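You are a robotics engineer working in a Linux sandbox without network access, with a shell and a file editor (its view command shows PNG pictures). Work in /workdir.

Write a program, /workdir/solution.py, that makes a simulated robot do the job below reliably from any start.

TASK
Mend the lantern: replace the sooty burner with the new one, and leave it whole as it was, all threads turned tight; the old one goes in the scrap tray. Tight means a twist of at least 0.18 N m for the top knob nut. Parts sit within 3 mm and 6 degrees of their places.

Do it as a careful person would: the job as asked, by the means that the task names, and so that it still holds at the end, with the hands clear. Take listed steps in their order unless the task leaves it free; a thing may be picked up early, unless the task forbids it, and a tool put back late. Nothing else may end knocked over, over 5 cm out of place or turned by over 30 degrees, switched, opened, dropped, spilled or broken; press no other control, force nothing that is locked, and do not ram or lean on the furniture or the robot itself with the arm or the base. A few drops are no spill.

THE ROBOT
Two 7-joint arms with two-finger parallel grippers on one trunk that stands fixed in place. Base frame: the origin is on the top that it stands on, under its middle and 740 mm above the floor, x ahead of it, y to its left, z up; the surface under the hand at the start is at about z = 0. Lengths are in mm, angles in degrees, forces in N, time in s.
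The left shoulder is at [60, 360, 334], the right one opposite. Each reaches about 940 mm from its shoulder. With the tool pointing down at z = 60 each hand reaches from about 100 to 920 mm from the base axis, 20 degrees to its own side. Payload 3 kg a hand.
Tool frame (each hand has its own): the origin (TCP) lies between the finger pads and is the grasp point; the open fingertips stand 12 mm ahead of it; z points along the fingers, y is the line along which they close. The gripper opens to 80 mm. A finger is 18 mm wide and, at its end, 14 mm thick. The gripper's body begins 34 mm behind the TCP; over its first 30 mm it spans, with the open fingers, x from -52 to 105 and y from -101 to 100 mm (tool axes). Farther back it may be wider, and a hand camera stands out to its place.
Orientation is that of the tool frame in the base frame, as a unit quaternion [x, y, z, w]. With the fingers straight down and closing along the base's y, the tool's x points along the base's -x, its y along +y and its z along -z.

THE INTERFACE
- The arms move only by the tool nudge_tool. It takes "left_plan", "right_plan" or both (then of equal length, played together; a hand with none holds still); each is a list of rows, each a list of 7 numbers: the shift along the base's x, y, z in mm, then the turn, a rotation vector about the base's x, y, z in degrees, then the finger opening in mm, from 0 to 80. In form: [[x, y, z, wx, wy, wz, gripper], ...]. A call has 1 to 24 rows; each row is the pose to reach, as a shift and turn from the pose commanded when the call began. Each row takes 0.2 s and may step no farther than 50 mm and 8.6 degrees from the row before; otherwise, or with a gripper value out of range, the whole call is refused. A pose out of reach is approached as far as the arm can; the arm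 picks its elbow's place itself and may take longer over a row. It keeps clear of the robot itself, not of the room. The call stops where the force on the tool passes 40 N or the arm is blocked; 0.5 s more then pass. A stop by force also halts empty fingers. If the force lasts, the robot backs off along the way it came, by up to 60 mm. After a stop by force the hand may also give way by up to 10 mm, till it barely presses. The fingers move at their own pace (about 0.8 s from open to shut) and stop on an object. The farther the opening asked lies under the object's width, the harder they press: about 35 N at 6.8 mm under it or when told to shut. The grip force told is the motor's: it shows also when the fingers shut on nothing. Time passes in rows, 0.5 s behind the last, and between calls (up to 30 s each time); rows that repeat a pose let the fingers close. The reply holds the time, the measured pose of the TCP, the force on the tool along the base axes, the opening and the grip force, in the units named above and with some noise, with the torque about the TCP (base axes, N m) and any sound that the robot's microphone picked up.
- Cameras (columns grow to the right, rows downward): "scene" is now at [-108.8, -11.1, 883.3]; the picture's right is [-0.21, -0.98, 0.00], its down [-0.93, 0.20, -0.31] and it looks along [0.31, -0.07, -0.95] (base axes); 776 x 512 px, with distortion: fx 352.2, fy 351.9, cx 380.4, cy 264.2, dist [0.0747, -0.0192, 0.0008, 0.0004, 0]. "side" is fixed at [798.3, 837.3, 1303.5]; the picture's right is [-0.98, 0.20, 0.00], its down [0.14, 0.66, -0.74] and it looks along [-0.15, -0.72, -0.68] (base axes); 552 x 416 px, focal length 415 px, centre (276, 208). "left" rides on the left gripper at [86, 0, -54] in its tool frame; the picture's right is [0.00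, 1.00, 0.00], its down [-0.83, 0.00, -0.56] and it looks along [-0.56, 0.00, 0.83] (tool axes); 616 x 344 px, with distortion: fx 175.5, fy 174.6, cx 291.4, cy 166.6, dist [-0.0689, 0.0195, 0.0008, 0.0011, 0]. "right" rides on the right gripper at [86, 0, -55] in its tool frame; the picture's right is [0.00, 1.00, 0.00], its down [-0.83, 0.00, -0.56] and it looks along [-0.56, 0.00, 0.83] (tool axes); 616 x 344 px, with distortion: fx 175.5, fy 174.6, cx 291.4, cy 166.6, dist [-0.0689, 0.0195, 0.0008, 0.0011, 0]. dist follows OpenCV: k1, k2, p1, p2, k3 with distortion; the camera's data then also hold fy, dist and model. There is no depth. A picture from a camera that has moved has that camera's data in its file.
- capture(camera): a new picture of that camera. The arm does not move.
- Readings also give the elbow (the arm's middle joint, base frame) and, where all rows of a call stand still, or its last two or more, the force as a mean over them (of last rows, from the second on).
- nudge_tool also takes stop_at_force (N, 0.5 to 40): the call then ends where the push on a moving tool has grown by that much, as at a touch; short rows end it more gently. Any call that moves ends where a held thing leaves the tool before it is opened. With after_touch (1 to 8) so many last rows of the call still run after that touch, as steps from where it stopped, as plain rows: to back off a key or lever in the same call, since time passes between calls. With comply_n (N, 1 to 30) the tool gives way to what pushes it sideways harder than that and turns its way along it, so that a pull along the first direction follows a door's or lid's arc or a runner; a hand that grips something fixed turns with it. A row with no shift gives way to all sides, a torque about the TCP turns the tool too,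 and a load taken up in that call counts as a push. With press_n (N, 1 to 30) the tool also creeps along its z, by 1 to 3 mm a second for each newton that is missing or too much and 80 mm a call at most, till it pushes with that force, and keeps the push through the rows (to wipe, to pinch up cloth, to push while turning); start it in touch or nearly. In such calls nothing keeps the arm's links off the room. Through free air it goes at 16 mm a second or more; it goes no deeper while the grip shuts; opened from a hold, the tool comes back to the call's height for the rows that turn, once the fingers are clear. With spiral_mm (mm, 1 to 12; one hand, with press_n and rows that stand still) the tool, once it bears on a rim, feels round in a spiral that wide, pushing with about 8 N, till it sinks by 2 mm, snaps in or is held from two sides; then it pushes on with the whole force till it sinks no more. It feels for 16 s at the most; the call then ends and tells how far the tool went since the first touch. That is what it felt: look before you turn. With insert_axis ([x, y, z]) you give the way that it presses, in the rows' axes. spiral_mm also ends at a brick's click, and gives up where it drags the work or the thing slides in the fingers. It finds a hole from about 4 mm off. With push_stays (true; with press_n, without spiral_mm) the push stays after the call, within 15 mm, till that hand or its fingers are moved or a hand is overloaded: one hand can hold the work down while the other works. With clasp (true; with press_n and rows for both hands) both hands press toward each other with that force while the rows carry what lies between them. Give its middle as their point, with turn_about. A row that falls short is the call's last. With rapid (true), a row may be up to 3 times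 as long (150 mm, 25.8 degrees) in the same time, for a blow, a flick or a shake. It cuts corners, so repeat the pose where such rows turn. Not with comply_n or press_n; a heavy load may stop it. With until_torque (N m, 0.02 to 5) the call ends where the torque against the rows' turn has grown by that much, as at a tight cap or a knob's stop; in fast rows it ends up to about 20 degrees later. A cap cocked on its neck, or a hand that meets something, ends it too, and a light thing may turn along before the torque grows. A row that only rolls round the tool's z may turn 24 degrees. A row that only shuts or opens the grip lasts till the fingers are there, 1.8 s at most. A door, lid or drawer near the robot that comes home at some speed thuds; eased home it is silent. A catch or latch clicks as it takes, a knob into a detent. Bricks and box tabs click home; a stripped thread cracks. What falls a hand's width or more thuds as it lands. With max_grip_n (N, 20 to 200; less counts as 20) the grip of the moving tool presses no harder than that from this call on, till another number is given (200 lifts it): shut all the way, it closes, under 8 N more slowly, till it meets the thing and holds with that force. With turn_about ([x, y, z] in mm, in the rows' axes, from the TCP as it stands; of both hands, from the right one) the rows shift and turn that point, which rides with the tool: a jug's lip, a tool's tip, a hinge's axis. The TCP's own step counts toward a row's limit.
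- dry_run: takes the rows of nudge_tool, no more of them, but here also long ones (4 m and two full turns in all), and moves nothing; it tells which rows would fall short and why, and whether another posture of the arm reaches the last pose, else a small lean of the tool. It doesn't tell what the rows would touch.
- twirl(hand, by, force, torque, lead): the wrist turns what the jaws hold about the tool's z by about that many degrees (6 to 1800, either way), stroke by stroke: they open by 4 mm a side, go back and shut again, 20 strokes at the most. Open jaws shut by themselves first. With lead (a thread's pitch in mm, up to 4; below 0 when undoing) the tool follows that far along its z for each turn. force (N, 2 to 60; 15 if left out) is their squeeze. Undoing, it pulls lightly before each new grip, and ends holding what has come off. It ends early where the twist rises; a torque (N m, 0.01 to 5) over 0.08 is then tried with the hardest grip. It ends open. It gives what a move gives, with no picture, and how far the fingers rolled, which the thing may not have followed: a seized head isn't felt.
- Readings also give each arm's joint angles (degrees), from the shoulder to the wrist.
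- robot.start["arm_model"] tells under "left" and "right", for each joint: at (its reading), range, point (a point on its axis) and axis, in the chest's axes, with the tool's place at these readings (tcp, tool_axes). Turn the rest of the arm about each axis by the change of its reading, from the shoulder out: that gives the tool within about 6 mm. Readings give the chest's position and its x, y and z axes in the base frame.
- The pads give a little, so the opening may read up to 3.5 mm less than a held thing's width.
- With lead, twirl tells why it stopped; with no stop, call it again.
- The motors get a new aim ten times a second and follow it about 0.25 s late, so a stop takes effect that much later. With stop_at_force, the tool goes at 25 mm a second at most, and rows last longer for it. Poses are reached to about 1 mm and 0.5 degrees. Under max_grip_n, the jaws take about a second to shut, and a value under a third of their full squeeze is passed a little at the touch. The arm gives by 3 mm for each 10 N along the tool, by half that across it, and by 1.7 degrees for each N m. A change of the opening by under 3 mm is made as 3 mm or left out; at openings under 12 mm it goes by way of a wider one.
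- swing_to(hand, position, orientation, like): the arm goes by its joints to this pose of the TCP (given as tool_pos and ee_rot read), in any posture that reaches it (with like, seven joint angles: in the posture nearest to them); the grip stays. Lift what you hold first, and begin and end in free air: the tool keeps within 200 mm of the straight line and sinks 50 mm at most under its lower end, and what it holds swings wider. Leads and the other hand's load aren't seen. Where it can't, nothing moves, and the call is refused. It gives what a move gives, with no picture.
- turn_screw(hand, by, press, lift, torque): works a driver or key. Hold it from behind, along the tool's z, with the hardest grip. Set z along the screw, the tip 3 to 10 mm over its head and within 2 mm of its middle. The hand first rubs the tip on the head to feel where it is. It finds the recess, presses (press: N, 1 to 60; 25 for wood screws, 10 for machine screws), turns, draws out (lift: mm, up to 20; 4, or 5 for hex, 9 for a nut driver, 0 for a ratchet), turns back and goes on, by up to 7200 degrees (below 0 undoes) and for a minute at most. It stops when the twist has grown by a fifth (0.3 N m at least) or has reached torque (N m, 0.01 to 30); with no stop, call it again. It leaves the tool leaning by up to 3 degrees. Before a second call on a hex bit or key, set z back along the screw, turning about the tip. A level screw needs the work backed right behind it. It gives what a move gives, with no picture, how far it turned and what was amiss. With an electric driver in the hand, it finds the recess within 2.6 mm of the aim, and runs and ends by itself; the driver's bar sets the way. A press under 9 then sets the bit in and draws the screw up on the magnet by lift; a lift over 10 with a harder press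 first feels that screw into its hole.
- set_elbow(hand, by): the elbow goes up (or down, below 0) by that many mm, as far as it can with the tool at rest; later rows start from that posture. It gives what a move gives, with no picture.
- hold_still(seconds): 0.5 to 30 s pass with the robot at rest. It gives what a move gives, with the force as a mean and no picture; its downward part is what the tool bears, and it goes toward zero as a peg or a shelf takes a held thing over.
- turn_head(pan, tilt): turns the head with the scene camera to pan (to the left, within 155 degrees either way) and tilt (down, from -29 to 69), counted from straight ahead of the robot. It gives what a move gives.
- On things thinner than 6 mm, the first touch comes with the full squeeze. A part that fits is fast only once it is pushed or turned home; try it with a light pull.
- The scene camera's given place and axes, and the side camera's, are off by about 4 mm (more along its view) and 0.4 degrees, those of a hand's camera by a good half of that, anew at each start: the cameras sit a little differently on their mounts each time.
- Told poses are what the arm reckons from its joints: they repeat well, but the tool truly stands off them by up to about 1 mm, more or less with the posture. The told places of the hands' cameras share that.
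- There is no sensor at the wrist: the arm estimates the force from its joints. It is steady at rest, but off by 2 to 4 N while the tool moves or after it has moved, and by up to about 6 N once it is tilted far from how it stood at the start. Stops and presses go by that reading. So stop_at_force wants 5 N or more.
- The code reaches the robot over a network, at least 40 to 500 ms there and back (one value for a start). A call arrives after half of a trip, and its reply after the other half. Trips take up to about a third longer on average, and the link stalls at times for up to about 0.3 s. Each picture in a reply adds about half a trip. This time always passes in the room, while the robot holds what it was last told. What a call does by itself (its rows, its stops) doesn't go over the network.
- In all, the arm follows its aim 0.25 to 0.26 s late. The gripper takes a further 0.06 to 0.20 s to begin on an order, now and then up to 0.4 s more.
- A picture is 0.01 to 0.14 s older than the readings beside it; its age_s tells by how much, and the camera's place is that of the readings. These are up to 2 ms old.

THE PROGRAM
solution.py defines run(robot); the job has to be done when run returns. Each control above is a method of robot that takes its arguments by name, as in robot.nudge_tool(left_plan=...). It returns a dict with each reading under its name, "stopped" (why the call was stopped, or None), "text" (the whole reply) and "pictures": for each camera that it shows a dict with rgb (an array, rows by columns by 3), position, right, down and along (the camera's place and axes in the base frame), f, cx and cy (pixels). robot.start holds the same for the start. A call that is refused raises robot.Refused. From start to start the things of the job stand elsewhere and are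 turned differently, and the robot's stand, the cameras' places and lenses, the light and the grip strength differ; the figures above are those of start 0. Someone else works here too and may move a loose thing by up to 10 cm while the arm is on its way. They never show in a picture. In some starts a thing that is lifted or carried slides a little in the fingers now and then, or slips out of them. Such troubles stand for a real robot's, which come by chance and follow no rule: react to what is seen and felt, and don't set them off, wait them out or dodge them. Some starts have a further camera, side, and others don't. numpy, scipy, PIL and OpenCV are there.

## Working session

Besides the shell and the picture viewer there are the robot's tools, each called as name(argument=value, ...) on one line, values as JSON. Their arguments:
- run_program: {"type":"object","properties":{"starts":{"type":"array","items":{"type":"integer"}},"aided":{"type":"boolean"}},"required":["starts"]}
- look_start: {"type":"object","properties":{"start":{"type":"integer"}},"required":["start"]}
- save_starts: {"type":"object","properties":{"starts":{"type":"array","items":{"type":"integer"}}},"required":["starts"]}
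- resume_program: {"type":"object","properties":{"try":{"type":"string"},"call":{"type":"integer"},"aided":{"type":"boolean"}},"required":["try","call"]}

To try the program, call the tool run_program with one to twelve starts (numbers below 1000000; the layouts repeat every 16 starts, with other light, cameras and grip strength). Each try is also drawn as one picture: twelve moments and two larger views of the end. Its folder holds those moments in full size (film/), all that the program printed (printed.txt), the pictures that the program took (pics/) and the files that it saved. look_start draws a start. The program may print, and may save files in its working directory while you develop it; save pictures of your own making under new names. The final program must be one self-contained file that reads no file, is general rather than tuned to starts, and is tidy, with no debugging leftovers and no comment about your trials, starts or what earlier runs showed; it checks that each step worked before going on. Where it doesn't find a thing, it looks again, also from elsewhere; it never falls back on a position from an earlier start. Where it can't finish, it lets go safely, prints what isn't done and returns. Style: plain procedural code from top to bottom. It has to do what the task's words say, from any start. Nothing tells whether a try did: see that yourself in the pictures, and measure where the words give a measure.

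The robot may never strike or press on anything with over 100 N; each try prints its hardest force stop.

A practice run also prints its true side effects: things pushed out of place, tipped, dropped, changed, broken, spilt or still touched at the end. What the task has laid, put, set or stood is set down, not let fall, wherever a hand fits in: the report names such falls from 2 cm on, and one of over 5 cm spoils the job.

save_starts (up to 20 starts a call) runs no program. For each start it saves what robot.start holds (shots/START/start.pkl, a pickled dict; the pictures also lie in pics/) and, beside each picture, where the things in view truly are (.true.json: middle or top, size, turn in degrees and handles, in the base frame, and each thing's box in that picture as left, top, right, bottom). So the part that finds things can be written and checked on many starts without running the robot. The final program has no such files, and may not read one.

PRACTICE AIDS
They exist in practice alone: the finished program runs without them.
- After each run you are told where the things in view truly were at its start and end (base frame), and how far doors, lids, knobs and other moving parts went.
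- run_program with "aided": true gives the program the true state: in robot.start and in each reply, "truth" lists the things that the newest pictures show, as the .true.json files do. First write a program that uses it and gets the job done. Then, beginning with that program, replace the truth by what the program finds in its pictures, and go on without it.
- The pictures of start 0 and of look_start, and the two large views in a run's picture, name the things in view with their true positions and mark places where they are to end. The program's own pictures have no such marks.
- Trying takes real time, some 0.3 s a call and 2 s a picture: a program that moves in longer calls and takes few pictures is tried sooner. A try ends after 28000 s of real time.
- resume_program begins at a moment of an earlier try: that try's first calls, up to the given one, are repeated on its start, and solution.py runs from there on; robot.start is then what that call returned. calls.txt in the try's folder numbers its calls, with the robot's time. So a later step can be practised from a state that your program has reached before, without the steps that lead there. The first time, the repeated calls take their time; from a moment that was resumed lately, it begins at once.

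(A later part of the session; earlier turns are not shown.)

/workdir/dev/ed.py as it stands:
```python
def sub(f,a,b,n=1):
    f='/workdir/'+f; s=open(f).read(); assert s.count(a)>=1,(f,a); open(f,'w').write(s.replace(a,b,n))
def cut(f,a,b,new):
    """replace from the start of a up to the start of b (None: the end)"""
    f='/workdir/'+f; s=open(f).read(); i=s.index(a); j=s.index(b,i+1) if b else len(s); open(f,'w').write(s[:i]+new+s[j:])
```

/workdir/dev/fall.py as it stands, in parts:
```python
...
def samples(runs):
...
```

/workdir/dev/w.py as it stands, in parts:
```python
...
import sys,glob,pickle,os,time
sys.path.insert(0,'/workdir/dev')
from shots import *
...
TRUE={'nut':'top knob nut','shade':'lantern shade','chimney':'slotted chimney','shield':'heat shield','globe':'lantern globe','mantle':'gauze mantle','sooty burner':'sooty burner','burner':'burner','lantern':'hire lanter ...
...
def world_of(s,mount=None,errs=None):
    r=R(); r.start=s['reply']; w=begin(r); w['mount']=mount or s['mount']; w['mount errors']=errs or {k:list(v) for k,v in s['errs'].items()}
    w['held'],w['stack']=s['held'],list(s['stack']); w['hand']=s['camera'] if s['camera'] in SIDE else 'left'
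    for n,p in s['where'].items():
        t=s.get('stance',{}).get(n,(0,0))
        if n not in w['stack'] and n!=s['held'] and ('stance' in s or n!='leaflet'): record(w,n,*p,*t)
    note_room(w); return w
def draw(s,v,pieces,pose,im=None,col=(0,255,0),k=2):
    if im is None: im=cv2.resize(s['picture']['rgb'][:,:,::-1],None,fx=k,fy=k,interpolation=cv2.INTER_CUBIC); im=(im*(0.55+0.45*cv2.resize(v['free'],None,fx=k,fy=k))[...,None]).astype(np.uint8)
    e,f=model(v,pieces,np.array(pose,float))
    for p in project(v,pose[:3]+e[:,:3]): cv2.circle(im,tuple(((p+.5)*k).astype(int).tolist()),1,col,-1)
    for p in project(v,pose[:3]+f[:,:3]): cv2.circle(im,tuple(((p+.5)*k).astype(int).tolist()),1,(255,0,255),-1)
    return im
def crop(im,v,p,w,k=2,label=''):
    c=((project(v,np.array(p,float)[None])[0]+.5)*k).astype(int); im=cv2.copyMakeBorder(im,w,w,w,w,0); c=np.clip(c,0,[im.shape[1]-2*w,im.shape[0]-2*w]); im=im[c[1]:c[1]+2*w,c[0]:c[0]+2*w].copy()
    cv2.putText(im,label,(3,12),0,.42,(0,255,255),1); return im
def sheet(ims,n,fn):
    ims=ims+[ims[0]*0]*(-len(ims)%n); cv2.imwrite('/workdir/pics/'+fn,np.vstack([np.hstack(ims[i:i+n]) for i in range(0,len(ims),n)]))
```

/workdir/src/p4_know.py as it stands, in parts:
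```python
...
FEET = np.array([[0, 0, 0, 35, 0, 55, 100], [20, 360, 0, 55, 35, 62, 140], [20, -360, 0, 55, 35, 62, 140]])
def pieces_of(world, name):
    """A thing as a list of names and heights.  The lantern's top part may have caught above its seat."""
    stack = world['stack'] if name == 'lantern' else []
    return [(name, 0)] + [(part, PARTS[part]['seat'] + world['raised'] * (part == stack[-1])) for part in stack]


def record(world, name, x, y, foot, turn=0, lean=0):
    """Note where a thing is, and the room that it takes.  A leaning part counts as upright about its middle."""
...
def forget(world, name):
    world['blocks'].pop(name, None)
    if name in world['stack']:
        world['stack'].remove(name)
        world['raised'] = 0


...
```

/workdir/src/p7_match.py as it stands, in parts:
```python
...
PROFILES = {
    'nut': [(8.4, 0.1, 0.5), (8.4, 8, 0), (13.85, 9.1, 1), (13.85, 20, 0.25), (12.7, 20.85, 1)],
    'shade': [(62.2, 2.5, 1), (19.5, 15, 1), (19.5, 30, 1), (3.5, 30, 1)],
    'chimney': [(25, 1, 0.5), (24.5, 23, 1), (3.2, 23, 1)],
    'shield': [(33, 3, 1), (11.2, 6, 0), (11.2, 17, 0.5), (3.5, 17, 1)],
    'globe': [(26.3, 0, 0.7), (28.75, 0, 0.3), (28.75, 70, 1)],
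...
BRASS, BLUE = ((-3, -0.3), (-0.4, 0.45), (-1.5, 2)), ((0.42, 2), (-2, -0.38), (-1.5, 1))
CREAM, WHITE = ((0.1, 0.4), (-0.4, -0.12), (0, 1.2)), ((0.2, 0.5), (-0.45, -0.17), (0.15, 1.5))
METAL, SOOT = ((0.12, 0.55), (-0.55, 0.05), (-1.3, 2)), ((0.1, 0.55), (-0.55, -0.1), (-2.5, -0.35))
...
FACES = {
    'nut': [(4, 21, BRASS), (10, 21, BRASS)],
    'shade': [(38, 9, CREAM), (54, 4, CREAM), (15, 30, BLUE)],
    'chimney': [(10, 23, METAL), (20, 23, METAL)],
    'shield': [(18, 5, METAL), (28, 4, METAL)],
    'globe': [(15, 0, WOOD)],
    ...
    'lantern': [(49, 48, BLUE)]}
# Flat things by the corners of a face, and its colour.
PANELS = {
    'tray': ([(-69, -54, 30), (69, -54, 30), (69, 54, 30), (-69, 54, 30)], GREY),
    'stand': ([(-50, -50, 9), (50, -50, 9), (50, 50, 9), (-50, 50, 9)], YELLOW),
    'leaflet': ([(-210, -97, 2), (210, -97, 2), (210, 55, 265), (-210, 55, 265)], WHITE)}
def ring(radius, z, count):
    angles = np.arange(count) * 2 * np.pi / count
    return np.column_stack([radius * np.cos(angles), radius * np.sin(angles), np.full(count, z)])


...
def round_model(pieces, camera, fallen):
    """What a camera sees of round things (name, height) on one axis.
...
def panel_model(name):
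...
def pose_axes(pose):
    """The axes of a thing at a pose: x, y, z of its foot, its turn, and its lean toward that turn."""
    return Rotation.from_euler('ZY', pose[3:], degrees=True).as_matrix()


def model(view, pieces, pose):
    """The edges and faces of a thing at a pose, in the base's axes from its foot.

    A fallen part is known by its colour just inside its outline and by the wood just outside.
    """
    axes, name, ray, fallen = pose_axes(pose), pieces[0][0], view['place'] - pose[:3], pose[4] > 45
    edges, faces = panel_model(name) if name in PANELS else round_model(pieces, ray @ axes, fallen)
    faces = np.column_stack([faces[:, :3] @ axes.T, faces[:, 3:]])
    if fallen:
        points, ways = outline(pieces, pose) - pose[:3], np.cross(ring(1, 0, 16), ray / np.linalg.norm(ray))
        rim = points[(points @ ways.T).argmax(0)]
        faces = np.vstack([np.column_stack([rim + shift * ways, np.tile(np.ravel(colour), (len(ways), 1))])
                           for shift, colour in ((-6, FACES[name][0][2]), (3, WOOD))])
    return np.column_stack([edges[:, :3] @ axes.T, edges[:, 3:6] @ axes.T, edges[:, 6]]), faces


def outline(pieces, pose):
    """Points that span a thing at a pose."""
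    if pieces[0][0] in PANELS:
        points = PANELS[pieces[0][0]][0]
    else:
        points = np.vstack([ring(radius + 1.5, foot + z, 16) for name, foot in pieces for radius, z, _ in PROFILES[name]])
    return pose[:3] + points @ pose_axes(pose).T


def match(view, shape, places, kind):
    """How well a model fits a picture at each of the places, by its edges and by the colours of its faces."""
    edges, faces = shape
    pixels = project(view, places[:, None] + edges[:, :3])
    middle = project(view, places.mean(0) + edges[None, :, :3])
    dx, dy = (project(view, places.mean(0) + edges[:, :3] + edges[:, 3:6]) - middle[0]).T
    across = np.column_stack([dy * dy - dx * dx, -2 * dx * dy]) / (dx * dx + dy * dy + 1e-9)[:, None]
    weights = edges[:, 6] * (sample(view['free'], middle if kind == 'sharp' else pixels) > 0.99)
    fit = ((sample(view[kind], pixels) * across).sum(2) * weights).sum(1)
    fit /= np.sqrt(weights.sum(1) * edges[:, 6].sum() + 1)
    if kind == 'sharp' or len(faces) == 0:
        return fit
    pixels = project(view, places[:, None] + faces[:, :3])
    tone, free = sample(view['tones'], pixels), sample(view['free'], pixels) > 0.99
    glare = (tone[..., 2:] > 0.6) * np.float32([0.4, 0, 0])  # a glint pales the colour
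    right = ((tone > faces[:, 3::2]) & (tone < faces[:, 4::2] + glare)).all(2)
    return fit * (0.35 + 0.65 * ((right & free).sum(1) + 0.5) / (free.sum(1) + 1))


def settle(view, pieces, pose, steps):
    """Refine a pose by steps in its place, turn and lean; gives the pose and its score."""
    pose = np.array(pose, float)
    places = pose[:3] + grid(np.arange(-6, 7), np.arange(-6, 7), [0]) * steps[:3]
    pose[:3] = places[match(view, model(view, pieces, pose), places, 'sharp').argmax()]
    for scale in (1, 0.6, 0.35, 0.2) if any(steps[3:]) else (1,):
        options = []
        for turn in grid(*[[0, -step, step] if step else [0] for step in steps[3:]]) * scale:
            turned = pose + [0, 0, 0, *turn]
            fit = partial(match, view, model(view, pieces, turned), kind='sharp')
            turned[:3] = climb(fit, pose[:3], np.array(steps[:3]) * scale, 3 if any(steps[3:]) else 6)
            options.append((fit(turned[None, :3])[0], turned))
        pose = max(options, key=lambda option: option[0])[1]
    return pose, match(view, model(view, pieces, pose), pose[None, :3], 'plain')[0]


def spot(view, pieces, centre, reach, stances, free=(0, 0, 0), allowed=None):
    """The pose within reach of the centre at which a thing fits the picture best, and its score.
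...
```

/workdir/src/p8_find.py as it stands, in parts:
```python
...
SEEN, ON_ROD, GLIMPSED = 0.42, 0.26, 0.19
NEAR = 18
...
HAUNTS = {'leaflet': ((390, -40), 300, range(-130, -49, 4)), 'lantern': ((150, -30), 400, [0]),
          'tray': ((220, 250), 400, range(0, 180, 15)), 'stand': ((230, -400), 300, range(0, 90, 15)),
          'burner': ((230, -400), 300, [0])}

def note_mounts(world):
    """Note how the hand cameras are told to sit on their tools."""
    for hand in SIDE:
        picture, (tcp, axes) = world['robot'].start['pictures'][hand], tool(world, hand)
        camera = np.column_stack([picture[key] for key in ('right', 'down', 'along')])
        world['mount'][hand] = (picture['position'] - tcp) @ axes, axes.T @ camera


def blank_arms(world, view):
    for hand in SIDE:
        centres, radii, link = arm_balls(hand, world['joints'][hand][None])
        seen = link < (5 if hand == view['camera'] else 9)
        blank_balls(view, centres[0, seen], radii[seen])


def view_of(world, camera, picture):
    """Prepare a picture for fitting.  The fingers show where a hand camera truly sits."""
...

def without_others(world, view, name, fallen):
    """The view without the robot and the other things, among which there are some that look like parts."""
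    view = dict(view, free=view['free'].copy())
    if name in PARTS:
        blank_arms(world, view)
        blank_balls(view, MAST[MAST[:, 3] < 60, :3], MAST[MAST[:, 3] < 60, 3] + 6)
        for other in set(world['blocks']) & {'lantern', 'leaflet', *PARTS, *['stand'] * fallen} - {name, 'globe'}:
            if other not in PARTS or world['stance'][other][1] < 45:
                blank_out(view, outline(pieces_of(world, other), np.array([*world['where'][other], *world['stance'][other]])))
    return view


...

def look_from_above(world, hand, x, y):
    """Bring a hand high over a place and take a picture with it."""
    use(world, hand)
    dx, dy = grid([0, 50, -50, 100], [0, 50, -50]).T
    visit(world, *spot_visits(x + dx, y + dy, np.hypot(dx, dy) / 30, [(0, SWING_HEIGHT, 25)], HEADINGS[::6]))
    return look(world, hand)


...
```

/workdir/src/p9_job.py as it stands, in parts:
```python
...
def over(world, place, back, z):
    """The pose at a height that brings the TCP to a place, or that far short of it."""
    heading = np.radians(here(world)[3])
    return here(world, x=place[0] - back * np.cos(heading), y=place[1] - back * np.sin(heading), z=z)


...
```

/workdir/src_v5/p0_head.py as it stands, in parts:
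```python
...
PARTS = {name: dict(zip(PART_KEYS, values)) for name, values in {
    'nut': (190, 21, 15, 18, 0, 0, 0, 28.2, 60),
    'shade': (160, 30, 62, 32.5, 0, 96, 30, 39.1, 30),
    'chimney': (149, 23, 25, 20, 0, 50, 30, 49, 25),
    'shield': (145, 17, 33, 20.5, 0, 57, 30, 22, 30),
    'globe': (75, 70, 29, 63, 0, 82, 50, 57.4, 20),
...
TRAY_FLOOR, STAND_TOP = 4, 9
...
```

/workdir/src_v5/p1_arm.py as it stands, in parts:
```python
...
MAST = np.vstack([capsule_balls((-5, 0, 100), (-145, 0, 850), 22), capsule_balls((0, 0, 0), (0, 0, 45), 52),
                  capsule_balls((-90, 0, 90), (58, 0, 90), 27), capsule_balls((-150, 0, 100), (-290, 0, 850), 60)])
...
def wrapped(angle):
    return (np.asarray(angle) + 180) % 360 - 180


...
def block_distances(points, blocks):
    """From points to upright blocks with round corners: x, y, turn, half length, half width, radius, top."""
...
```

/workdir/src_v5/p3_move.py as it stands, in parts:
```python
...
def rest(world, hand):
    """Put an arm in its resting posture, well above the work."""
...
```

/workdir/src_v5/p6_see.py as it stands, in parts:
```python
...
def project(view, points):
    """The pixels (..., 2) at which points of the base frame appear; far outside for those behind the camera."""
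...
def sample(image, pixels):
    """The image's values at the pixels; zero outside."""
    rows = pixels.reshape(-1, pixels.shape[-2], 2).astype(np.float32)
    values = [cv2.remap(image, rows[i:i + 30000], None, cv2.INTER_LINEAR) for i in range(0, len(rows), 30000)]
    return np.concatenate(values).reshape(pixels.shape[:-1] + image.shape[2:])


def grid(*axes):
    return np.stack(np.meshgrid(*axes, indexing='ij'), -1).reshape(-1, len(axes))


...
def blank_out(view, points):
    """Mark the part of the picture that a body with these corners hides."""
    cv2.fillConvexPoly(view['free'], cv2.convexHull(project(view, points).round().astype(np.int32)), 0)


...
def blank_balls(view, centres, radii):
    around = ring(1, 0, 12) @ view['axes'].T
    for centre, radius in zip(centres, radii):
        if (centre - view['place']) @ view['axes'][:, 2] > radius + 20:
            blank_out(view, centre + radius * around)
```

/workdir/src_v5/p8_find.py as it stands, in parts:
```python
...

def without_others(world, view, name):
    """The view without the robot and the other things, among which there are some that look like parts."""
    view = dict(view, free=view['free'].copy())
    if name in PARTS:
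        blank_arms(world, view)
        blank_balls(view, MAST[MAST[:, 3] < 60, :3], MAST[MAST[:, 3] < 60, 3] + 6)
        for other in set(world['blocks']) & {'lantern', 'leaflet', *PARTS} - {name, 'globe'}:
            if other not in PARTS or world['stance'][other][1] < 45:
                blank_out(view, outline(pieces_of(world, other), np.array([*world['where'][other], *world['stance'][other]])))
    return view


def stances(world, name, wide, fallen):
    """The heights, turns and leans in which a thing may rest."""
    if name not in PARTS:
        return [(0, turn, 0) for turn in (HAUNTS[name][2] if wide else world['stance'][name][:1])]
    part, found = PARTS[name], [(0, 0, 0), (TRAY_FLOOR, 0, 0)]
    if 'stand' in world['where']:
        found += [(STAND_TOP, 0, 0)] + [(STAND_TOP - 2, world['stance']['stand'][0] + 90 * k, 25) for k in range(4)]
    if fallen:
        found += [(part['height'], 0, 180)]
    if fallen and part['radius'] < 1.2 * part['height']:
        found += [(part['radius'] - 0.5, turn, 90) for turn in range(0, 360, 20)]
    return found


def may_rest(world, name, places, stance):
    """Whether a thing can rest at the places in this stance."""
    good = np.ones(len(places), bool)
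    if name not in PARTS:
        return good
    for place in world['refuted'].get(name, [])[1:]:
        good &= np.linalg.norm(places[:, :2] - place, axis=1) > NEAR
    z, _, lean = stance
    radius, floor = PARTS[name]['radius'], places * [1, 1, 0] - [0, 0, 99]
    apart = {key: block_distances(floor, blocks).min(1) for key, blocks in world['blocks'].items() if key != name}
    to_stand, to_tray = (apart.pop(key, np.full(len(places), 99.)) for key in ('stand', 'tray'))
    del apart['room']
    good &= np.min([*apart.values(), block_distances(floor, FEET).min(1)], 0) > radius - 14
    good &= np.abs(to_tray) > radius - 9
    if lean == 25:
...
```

View /workdir/pics/a.png

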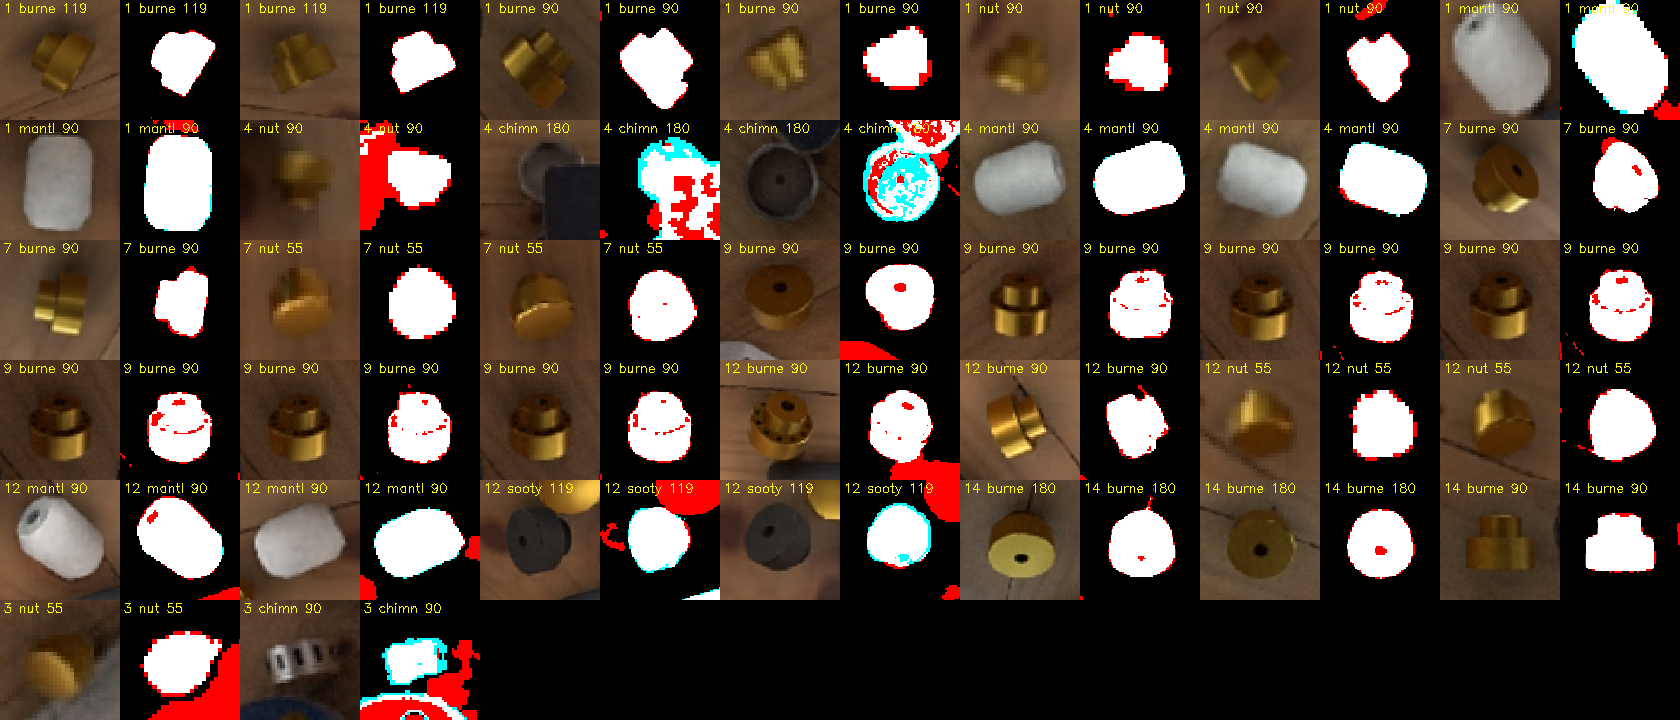

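```bash
cd /workdir; cp src_v5/p7_match.py src/p7_match.py; python3 - <<'E'
import sys; sys.path.insert(0,'/workdir/dev')
from ed import *
f='src/p7_match.py'
cut(f,"def model(view, pieces, pose):","def outline",'''def silhouette(name, camera):
    """Points across a camera's line of sight through a part, and whether each lies within its outline."""
    (radii, heights, _), middle = np.array(PROFILES[name]).T, np.array([0, 0, PARTS[name]['height'] / 2])
    size, across = np.hypot(radii.max(), middle[2]), np.linalg.svd([camera - middle])[2][1:]
    points = middle + grid(*[np.linspace(-1.25 * size, 1.25 * size, 25)] * 2) @ across
    rays = (camera - points) / np.linalg.norm(camera - middle)
    x, y, z = (points + np.linspace(-size, size, 31)[:, None, None] * rays).T
    return np.column_stack([points, (np.hypot(x, y) < np.interp(z, heights, radii, 0, 0)).any(1)])


def model(view, pieces, pose):
    """The edges and faces of a thing at a pose, in the base's axes from its foot.

    In a view with a mask of the thing's colour, its silhouette stands for the faces.
    """
    axes, name = pose_axes(pose), pieces[0][0]
    camera = (view['place'] - pose[:3]) @ axes
    edges, faces = panel_model(name) if name in PANELS else round_model(pieces, camera)
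    faces = silhouette(name, camera) if 'mask' in view else faces
    return (np.column_stack([edges[:, :3] @ axes.T, edges[:, 3:6] @ axes.T, edges[:, 6]]),
            np.column_stack([faces[:, :3] @ axes.T, faces[:, 3:]]))


''')
cut(f,"def match(view","def settle",'''def coloured(tone, low, high):
    """Whether the tones lie in a colour's ranges, allowing for glints, which pale it."""
    return ((tone > low) & (tone < high + (tone[..., 2:] > 0.6) * np.float32([0.4, 0, 0]))).all(-1)


def match(view, shape, places, kind):
    """How well a model fits a picture at each of the places, by its edges and by the colours of its faces."""
    edges, faces = shape
    kind = 'plain' if 'mask' in view and kind == 'sharp' else kind
    pixels = project(view, places[:, None] + edges[:, :3])
    middle = project(view, places.mean(0) + edges[None, :, :3])
    dx, dy = (project(view, places.mean(0) + edges[:, :3] + edges[:, 3:6]) - middle[0]).T
    across = np.column_stack([dy * dy - dx * dx, -2 * dx * dy]) / (dx * dx + dy * dy + 1e-9)[:, None]
    weights = edges[:, 6] * (sample(view['free'], middle if kind == 'sharp' else pixels) > 0.99)
    fit = ((sample(view[kind], pixels) * across).sum(2) * weights).sum(1)
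    fit /= np.sqrt(weights.sum(1) * edges[:, 6].sum() + 1)
    if kind == 'sharp' or len(faces) == 0:
        return fit
    pixels = project(view, places[:, None] + faces[:, :3])
    free = sample(view['free'], pixels) > 0.99
    if 'mask' in view:
        mask, inside = sample(view['mask'], pixels), faces[:, 3]
        shared, either = (free * mask * inside).sum(1), (free * np.maximum(mask, inside)).sum(1)
        return (shared / (either + 0.3 * (~free * inside).sum(1))) ** XA * (XB + XC * fit)
    right = coloured(sample(view['tones'], pixels), faces[:, 3::2], faces[:, 4::2])
    return fit * (0.35 + 0.65 * ((right & free).sum(1) + 0.5) / (free.sum(1) + 1))


XA, XB, XC = 2, 0.7, 0.4


''')
f='src/p8_find.py'
cut(f,"def without_others","def look_from_above",'''def without_others(world, view, name):
    """The view without the robot and the other things, among which there are some that look like parts."""
    view = dict(view, free=view['free'].copy())
    if name in PARTS:
        blank_arms(world, view)
        blank_balls(view, MAST[MAST[:, 3] < 60, :3], MAST[MAST[:, 3] < 60, 3] + 6)
        for other in set(world['blocks']) & {'lantern', 'leaflet', *PARTS} - {name, 'globe'}:
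            if other not in PARTS or world['stance'][other][1] < 45:
                blank_out(view, outline(pieces_of(world, other), np.array([*world['where'][other], *world['stance'][other]])))
    return view


def stances(world, name, wide, loose):
    """The heights, turns and leans in which a thing may rest."""
    if name not in PARTS:
        return [(0, turn, 0) for turn in (HAUNTS[name][2] if wide else world['stance'][name][:1])]
    found = [(0, 0, 0), (TRAY_FLOOR, 0, 0)]
    if 'stand' in world['where']:
        found += [(STAND_TOP, 0, 0)] + [(STAND_TOP - 2, world['stance']['stand'][0] + 90 * k, 25) for k in range(4)]
    for lean in LEANS[name] if loose else ():
        z = -outline([(name, 0)], np.array([0, 0, 0, 0, lean]), 0)[:, 2].min()
        found += [(z, turn, lean) for turn in range(0, 360, 20 if lean < 180 else 360)]
    return found


def may_rest(world, view, name, places, stance):
    """Whether a thing can rest at the places in this stance."""
    good = np.ones(len(places), bool)
    if name not in PARTS:
        return good
    z, _, lean = stance
    if 'mask' in view:
        middles = places + pose_axes([0, 0, *stance])[:, 2] * PARTS[name]['height'] / 2
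        good &= sample(view['mask'], project(view, middles[:, None] + ring(9, 0, 6))).mean(1) > 0.4
    for place in world['refuted'].get(name, [])[1:]:
        good &= np.linalg.norm(places[:, :2] - place, axis=1) > NEAR
    radius, floor = PARTS[name]['radius'], places * [1, 1, 0] - [0, 0, 99]
    apart = {key: block_distances(floor, blocks).min(1) for key, blocks in world['blocks'].items() if key != name}
    to_stand, to_tray = (apart.pop(key, np.full(len(places), 99.)) for key in ('stand', 'tray'))
    del apart['room']
    good &= np.min([*apart.values(), block_distances(floor, FEET).min(1)], 0) > radius - 14
    good &= (np.abs(to_tray) > radius - 9) & (places[:, 0] > -20)
    if lean == 25:
        return good & (to_stand > -8) & (to_stand < radius + 3)
    if lean == 0:
        return good & {0: (to_stand > radius - 9) & (to_tray > 0), STAND_TOP: to_stand < 5, TRAY_FLOOR: to_tray < 0}[z]
    return good & (to_stand > 0)


def sight(world, view, name, centre, reach, loose=False):
    """Look for a thing in a view, within reach of the centre, and note where it is; gives whether it shows.

    A loose part may lie any way up.
    """
    wide = reach > NEAR
    free = (0, 0, 0) if name not in PANELS else (0, 1.5 if name == 'leaflet' or not wide else 7, 0)
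    view, pieces = without_others(world, view, name) if wide else view, pieces_of(world, name)
    if loose and name not in ('globe', 'shade'):
        view = dict(view, mask=coloured(view['tones'], *np.array(FACES[name][0][2]).T).astype(np.float32))
    pose, score = spot(view, pieces, centre, reach, stances(world, name, wide, loose), free, partial(may_rest, world, view, name))
    if score > 0.2 and 0 < pose[4] < 180:
        pose, score = settle(view, pieces, pose, [1, 1, 0, 8, 4 * (pose[4] < 45)])
    if score < (GLIMPSED if name == 'lantern' and not wide else SEEN):
        return False
    half = np.array([0, 0, PARTS[name]['height'] / 2 if name in PARTS else 0])
    record(world, name, *(pose[:3] + pose_axes(pose) @ half - half), *pose[3:])
    return True


''')
sub(f,"""

def note_mounts""","""
# The leans at which a fallen part may rest.  The globe and the mantle are alike at both ends.
LEANS = {'nut': (55, 90, 180), 'shade': (180,), 'chimney': (90, 180), 'shield': (148, 180), 'globe': (90,),
         'mantle': (90,), 'burner': (90, 119, 180), 'sooty burner': (90, 119, 180)}


def note_mounts""")
f='src/p7_match.py'
sub(f,"def outline(pieces, pose):","def outline(pieces, pose, margin=1.5):")
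sub(f,"ring(radius + 1.5, foot + z, 16)","ring(radius + margin, foot + z, 16)")
E
cd dev; cat > t12.py <<'E'
from fall import *
import w as W
from multiprocessing import Pool
A=samples(['032_start%d'%k for k in (1,4,7,9,12,14)]+['031_start%d'%k for k in (3,5,6,8,11)])
def one(i):
    run,s,n,t=A[i]; w=world_of(s); v=view_of(w,s['camera'],s['picture']); c=np.array(t['centre'])
    if sample(v['free'],project(v,c[None]))[0]<1 or project(v,c[None])[0,1]<12: return None
    for k in list(w['blocks']):   # believe the truth about the others
        if k in PARTS and k not in w['stack'] and k!=n and TRUE[k] in s['T'] and np.linalg.norm(w['where'][k][:2]-c[:2])<25: forget(w,k)
    forget(w,n); rec={}; st,sp=W.settle,W.spot
    def st2(*a): rec['r']=st(*a); return rec['r']
    def sp2(*a): rec['r']=sp(*a); return rec['r']
    W.settle,W.spot=st2,sp2; t0=time.process_time()
    ok=W.sight(w,v,n,c[:2]+[7,-5],REACH,True); W.settle,W.spot=st,sp
    pose,sc=rec['r']; d=np.linalg.norm(v['place']-c)
    if pose is None: return (run,s['call'],s['camera'],n,t['tilt'],d,0,99,0,0,99,0)
    mid=pose[:3]+pose_axes(pose)[:,2]*PARTS[n]['height']/2
    de=wrapped(2*(pose[3]-t['yaw']-90))/2 if t['tilt']==90 else 0
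    return (run,s['call'],s['camera'],n,t['tilt'],d,sc,np.linalg.norm(mid[:2]-c[:2]),pose[4],pose[3]%360,de,time.process_time()-t0)
REACH=int(sys.argv[1])
if len(sys.argv)>2: W.XA,W.XB,W.XC=map(float,sys.argv[2:5])
R=[r for r in Pool(2).map(one,range(len(A))) if r]; good={}
for r in R:
    tl=r[4] if not (r[3] in('globe','mantle') and r[4]>170) else 0
    ok=r[6]>SEEN and r[7]<6 and abs(r[8]-tl)<15 and abs(r[10])<20; key=(r[3],'near' if r[5]<220 else 'far'); good.setdefault(key,[]).append((ok,r[7]<10 and r[6]>SEEN))
    if not ok and (len(sys.argv)<3): print(r[0][-7:],*r[1:5],'d%.0f s%.2f err%.1f lean%.0f turn%.0f de%.0f'%r[5:11])
print({' '.join(k):'%d,%d/%d'%(*np.sum(v,0),len(v)) for k,v in sorted(good.items())}, 'cpu max %.1f'%max(r[11] for r in R), 'all',sum(x[0] for v in good.values() for x in v),len(R))
E
OMP_NUM_THREADS=1 timeout 570 python3 t12.py 33
```

```text
_start1 29 right burner 119 d134 s0.00 err23.9 lean90 turn0 de0
_start1 39 right burner 119 d307 s0.70 err0.4 lean180 turn0 de0
_start1 93 right burner 90 d133 s0.02 err5.2 lean119 turn340 de-19
_start1 97 right burner 90 d405 s0.62 err3.3 lean119 turn78 de79
_start1 101 right burner 90 d134 s0.00 err8.2 lean90 turn300 de-59
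_start1 105 right burner 90 d405 s0.61 err2.8 lean180 turn0 de1
_start1 109 right burner 90 d128 s0.00 err34.7 lean0 turn0 de1
_start1 112 right burner 90 d407 s0.61 err3.1 lean180 turn0 de1
_start1 113 scene burner 90 d920 s0.62 err10.8 lean180 turn0 de1
_start1 177 scene nut 90 d941 s0.53 err9.9 lean90 turn269 de0
_start1 188 left nut 90 d160 s0.68 err2.4 lean90 turn152 de63
_start1 211 right nut 90 d440 s0.62 err2.3 lean0 turn0 de-89
_start1 241 right chimney 0 d285 s0.80 err5.3 lean90 turn148 de0
_start1 242 scene chimney 0 d948 s0.71 err7.9 lean180 turn0 de0
_start1 245 right chimney 0 d136 s0.08 err18.7 lean90 turn120 de0
_start1 250 right chimney 0 d176 s0.89 err0.8 lean180 turn0 de0
_start1 253 right chimney 0 d164 s0.80 err1.7 lean180 turn0 de0
_start1 276 right shield 0 d161 s0.40 err6.0 lean148 turn340 de0
_start1 291 scene globe 180 d914 s0.55 err9.8 lean0 turn0 de0
_start1 296 right globe 180 d121 s0.39 err17.0 lean90 turn67 de0
_start1 324 scene mantle 90 d975 s0.69 err8.1 lean90 turn262 de-4
_start1 371 scene sooty burner 0 d965 s0.51 err10.1 lean90 turn270 de0
_start1 374 left sooty burner 0 d135 s0.43 err3.2 lean119 turn88 de0
_start1 385 left sooty burner 0 d309 s0.58 err2.0 lean180 turn0 de0
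_start4 30 scene burner 0 d930 s0.82 err12.0 lean180 turn0 de0
_start4 36 right burner 0 d140 s0.00 err26.3 lean0 turn0 de0
_start4 49 right burner 0 d313 s0.86 err3.3 lean180 turn0 de0
_start4 147 left nut 90 d336 s0.57 err1.7 lean55 turn236 de-14
_start4 148 scene nut 90 d1100 s0.00 err99.0 lean0 turn0 de99
_start4 152 left nut 90 d336 s0.62 err2.1 lean0 turn0 de-70
_start4 189 scene chimney 180 d893 s0.26 err11.3 lean90 turn200 de0
_start4 194 right chimney 180 d139 s0.02 err46.4 lean90 turn220 de0
_start4 199 right chimney 180 d180 s0.41 err5.3 lean90 turn238 de0
_start4 202 right chimney 180 d167 s0.00 err43.3 lean0 turn0 de0
_start4 206 right chimney 180 d313 s0.08 err3.8 lean90 turn240 de0
_start4 210 scene chimney 180 d893 s0.28 err9.5 lean90 turn233 de0
_start4 238 right shield 0 d165 s0.41 err6.0 lean148 turn185 de0
_start4 252 scene globe 180 d888 s0.77 err9.0 lean0 turn0 de0
_start4 256 right globe 180 d125 s0.13 err61.4 lean90 turn0 de0
_start4 266 right globe 180 d146 s0.39 err1.0 lean0 turn0 de0
_start4 327 scene sooty burner 0 d916 s0.46 err6.2 lean180 turn0 de0
_start4 331 left sooty burner 0 d141 s0.00 err27.1 lean119 turn220 de0
_start7 33 scene burner 90 d969 s0.68 err7.6 lean119 turn316 de-58
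_start7 36 left burner 90 d135 s0.00 err13.2 lean119 turn0 de-14
_start7 40 left burner 90 d173 s0.57 err2.3 lean119 turn96 de82
_start7 53 left burner 90 d134 s0.82 err4.7 lean119 turn64 de50
_start7 61 left burner 90 d403 s0.51 err0.7 lean180 turn0 de-14
_start7 71 left burner 90 d174 s0.56 err1.5 lean119 turn84 de70
_start7 77 left burner 90 d133 s0.80 err4.5 lean119 turn63 de49
_start7 141 scene nut 55 d965 s0.70 err7.2 lean55 turn163 de0
_start7 146 right nut 55 d137 s0.00 err25.7 lean55 turn0 de0
_start9 49 right burner 90 d128 s0.12 err5.5 lean90 turn220 de83
_start9 118 right burner 90 d147 s0.75 err3.2 lean180 turn0 de-60
_start9 135 right burner 90 d148 s0.73 err3.5 lean180 turn0 de-60
start12 30 scene burner 90 d1022 s0.71 err10.9 lean119 turn80 de89
start12 33 right burner 90 d138 s0.75 err8.8 lean119 turn180 de9
start12 40 right burner 90 d163 s0.70 err1.9 lean119 turn338 de-13
start12 44 right burner 90 d310 s0.53 err2.6 lean180 turn0 de9
start12 156 scene nut 55 d925 s0.68 err8.1 lean55 turn268 de0
start12 227 right chimney 0 d278 s0.69 err1.9 lean90 turn212 de0
start12 228 scene chimney 0 d910 s0.74 err7.0 lean180 turn0 de0
start12 231 right chimney 0 d140 s0.39 err3.6 lean180 turn0 de0
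start12 239 right chimney 0 d167 s0.65 err1.1 lean180 turn0 de0
start12 258 right shield 0 d165 s0.39 err4.4 lean148 turn78 de0
start12 272 right globe 90 d259 s0.37 err1.2 lean90 turn58 de-2
start12 273 scene globe 90 d945 s0.23 err33.0 lean90 turn330 de-90
start12 276 right globe 90 d129 s0.31 err1.5 lean90 turn240 de0
start12 280 right globe 90 d164 s0.20 err64.9 lean90 turn325 de85
start12 283 right globe 90 d153 s0.28 err4.8 lean90 turn62 de2
start12 287 right globe 90 d330 s0.30 err58.5 lean90 turn334 de-86
start12 307 scene mantle 90 d937 s0.64 err6.8 lean90 turn100 de-2
start12 310 right mantle 90 d140 s0.00 err15.2 lean90 turn140 de38
start12 362 scene sooty burner 119 d951 s0.33 err3.3 lean90 turn280 de0
start12 365 right sooty burner 119 d138 s0.01 err2.7 lean119 turn300 de0
start12 376 right sooty burner 119 d311 s0.77 err3.7 lean180 turn0 de0
start12 384 right sooty burner 119 d406 s0.52 err1.4 lean0 turn0 de0
start12 392 right sooty burner 119 d405 s0.62 err1.9 lean0 turn0 de0
start12 393 scene sooty burner 119 d951 s0.31 err1.2 lean90 turn280 de0
start14 28 scene burner 180 d991 s0.79 err10.0 lean180 turn0 de0
start14 60 scene burner 90 d1039 s0.77 err11.6 lean119 turn51 de21
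start14 172 left nut 0 d338 s0.68 err2.8 lean55 turn122 de0
start14 178 left nut 0 d141 s0.24 err5.7 lean90 turn305 de0
start14 186 left nut 0 d168 s0.76 err1.8 lean55 turn78 de0
_start5 143 left chimney 0 d324 s0.76 err0.9 lean180 turn0 de0
_start5 157 left shield 0 d335 s0.40 err1.9 lean148 turn43 de0
_start5 252 right burner 0 d423 s0.86 err3.4 lean180 turn0 de0
_start5 308 right burner 90 d340 s0.62 err4.3 lean180 turn0 de-36
_start5 493 right burner 0 d172 s0.75 err2.0 lean180 turn0 de0
_start5 562 right burner 0 d332 s0.88 err2.5 lean180 turn0 de0
_start5 681 right burner 0 d172 s0.77 err2.3 lean180 turn0 de0
_start5 913 right burner 0 d469 s0.74 err3.7 lean119 turn198 de0
_start5 947 right burner 0 d172 s0.82 err1.3 lean180 turn0 de0
_start6 321 left shield 0 d164 s0.38 err6.1 lean148 turn333 de0
_start6 428 right sooty burner 0 d174 s0.21 err39.0 lean119 turn337 de0
_start8 92 left nut 90 d330 s0.64 err2.6 lean90 turn228 de-66
start11 104 right nut 0 d144 s0.87 err2.2 lean55 turn70 de0
start11 147 right shield 0 d164 s0.40 err7.0 lean148 turn140 de0
start11 212 right sooty burner 0 d177 s0.23 err7.4 lean180 turn0 de0
start11 306 right shield 0 d329 s0.34 err2.7 lean148 turn318 de0
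{'burner far': '5,17/22', 'burner near': '50,61/68', 'chimney far': '6,11/14', 'chimney near': '2,5/10', 'globe far': '4,6/9', 'globe near': '6,6/12', 'mantle far': '7,9/9', 'mantle near': '18,18/19', 'nut far': '8,16/17', 'nut near': '13,16/18', 'shade far': '2,2/2', 'shade near': '9,9/9', 'shield far': '0,0/2', 'shield near': '0,0/5', 'sooty burner far': '1,6/9', 'sooty burner near': '8,9/13'} cpu max 2.2 all 139 238
```

```bash
cd /workdir; python3 - <<'E'
import sys; sys.path.insert(0,'/workdir/dev')
from ed import *
f='src/p8_find.py'
sub(f,"    wide = reach > NEAR\n","    wide = reach > 2 * NEAR\n")
sub(f,"""    if loose and name not in ('globe', 'shade'):
        view = dict(view, mask=coloured(view['tones'], *np.array(FACES[name][0][2]).T).astype(np.float32))
""","""    if loose and name in MASKS:
        view = dict(view, mask=coloured(view['tones'], *np.array(MASKS[name]).T).astype(np.float32))
""")
sub('src/p7_match.py',"# Flat things by","""# The colours that give the silhouette of a part that may have fallen over.
MASKS = {'nut': ((-3, -0.5), *BRASS[1:]), 'burner': ((-3, -0.5), *BRASS[1:]), 'sooty burner': ((0.17, 0.55), *SOOT[1:]),
         'mantle': WHITE, 'chimney': METAL}
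# Flat things by""")
sub('dev/t12.py',"    if sample(v['free']","    if s['camera']=='scene' or sample(v['free']")
E
cd dev; for x in "2 0.7 0.4" "1 0.3 1" "2 0.3 1.2" "1.5 0.1 1.4"; do echo $x; OMP_NUM_THREADS=1 timeout 570 python3 t12.py 33 $x; done
```

```text
2 0.7 0.4
{'burner far': '9,11/16', 'burner near': '64,68/68', 'chimney far': '3,7/10', 'chimney near': '3,7/10', 'globe far': '4,4/6', 'globe near': '8,8/12', 'mantle far': '7,7/7', 'mantle near': '19,19/19', 'nut far': '5,11/13', 'nut near': '14,18/18', 'shade far': '2,2/2', 'shade near': '9,9/9', 'shield far': '0,2/2', 'shield near': '5,5/5', 'sooty burner far': '2,5/5', 'sooty burner near': '7,8/13'} cpu max 2.2 all 161 215
1 0.3 1
{'burner far': '4,15/16', 'burner near': '58,68/68', 'chimney far': '8,9/10', 'chimney near': '7,8/10', 'globe far': '4,4/6', 'globe near': '8,8/12', 'mantle far': '7,7/7', 'mantle near': '19,19/19', 'nut far': '3,13/13', 'nut near': '14,18/18', 'shade far': '2,2/2', 'shade near': '9,9/9', 'shield far': '0,2/2', 'shield near': '5,5/5', 'sooty burner far': '1,5/5', 'sooty burner near': '10,12/13'} cpu max 2.2 all 159 215
2 0.3 1.2
{'burner far': '4,9/16', 'burner near': '59,65/68', 'chimney far': '8,8/10', 'chimney near': '7,8/10', 'globe far': '4,4/6', 'globe near': '8,8/12', 'mantle far': '7,7/7', 'mantle near': '19,19/19', 'nut far': '5,9/13', 'nut near': '15,18/18', 'shade far': '2,2/2', 'shade near': '9,9/9', 'shield far': '0,2/2', 'shield near': '5,5/5', 'sooty burner far': '2,5/5', 'sooty burner near': '9,10/13'} cpu max 2.1 all 163 215
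1.5 0.1 1.4
{'burner far': '4,11/16', 'burner near': '59,65/68', 'chimney far': '8,8/10', 'chimney near': '7,8/10', 'globe far': '4,4/6', 'globe near': '8,8/12', 'mantle far': '7,7/7', 'mantle near': '18,18/19', 'nut far': '4,12/13', 'nut near': '14,18/18', 'shade far': '2,2/2', 'shade near': '9,9/9', 'shield far': '0,2/2', 'shield near': '5,5/5', 'sooty burner far': '1,5/5', 'sooty burner near': '10,11/13'} cpu max 2.1 all 160 215
```

```bash
cd /workdir/dev; sed -i 's/^XA, XB, XC = .*/XA, XB, XC = 2, 0.5, 0.8/' ../src/p7_match.py; python3 - <<'E'
s=open('t12.py').read()
s=s.replace("    de=wrapped","    k=min(5,d/175*130/(3.2*PARTS[n]['radius']+10)); im=cv2.resize(s['picture']['rgb'][:,:,::-1],None,fx=k,fy=k,interpolation=cv2.INTER_CUBIC); im0=crop(im,v,c,65,k,'%s %d'%(n[:7],t['tilt'])); im=crop(draw(s,v,[(n,0)],pose,im,k=k),v,c,65,k,'%.2f %.0f'%(sc,pose[4]))\n    de=wrapped")
s=s.replace("time.process_time()-t0)","time.process_time()-t0,im0,im)")
s=s.replace("    if not ok and (len(sys.argv)<3): print(","    if not ok and r[5]<220: ims+=r[12:]\n    if not ok and (len(sys.argv)<3) and r[5]<220: print(").replace("good={}","good={}; ims=[]")
s+="if ims: sheet(ims,12,'a.png')\n"
open('t12.py','w').write(s)
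E
OMP_NUM_THREADS=1 timeout 570 python3 t12.py 33
```

```text
_start1 188 left nut 90 d160 s0.57 err2.7 lean90 turn163 de74
_start1 245 right chimney 0 d136 s0.52 err2.0 lean180 turn0 de0
_start1 250 right chimney 0 d176 s0.97 err0.8 lean180 turn0 de0
_start4 194 right chimney 180 d139 s0.20 err6.5 lean90 turn240 de0
_start4 202 right chimney 180 d167 s0.05 err21.7 lean0 turn0 de0
_start4 266 right globe 180 d146 s0.42 err0.9 lean0 turn0 de0
_start4 331 left sooty burner 0 d141 s0.30 err1.7 lean0 turn0 de0
_start7 53 left burner 90 d134 s0.83 err4.9 lean119 turn62 de48
_start7 65 left burner 90 d133 s0.82 err5.1 lean119 turn62 de48
_start7 77 left burner 90 d133 s0.81 err4.9 lean119 turn63 de49
start12 33 right burner 90 d138 s0.73 err6.9 lean119 turn200 de29
start12 239 right chimney 0 d167 s0.69 err1.3 lean180 turn0 de0
start12 276 right globe 90 d129 s0.35 err2.5 lean90 turn60 de0
start12 280 right globe 90 d164 s0.23 err67.5 lean90 turn359 de-61
start12 283 right globe 90 d153 s0.24 err14.1 lean90 turn82 de22
start12 369 right sooty burner 119 d177 s0.51 err2.2 lean180 turn0 de0
start14 178 left nut 0 d141 s0.90 err0.8 lean55 turn200 de0
start14 186 left nut 0 d168 s0.79 err1.7 lean55 turn58 de0
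_start6 428 right sooty burner 0 d174 s0.17 err39.1 lean119 turn340 de0
start11 212 right sooty burner 0 d177 s0.25 err2.0 lean180 turn0 de0
{'burner far': '6,10/16', 'burner near': '64,68/68', 'chimney far': '4,7/10', 'chimney near': '5,8/10', 'globe far': '4,4/6', 'globe near': '8,8/12', 'mantle far': '7,7/7', 'mantle near': '19,19/19', 'nut far': '4,9/13', 'nut near': '15,18/18', 'shade far': '2,2/2', 'shade near': '9,9/9', 'shield far': '0,2/2', 'shield near': '5,5/5', 'sooty burner far': '2,5/5', 'sooty burner near': '9,10/13'} cpu max 2.2 all 163 215
```

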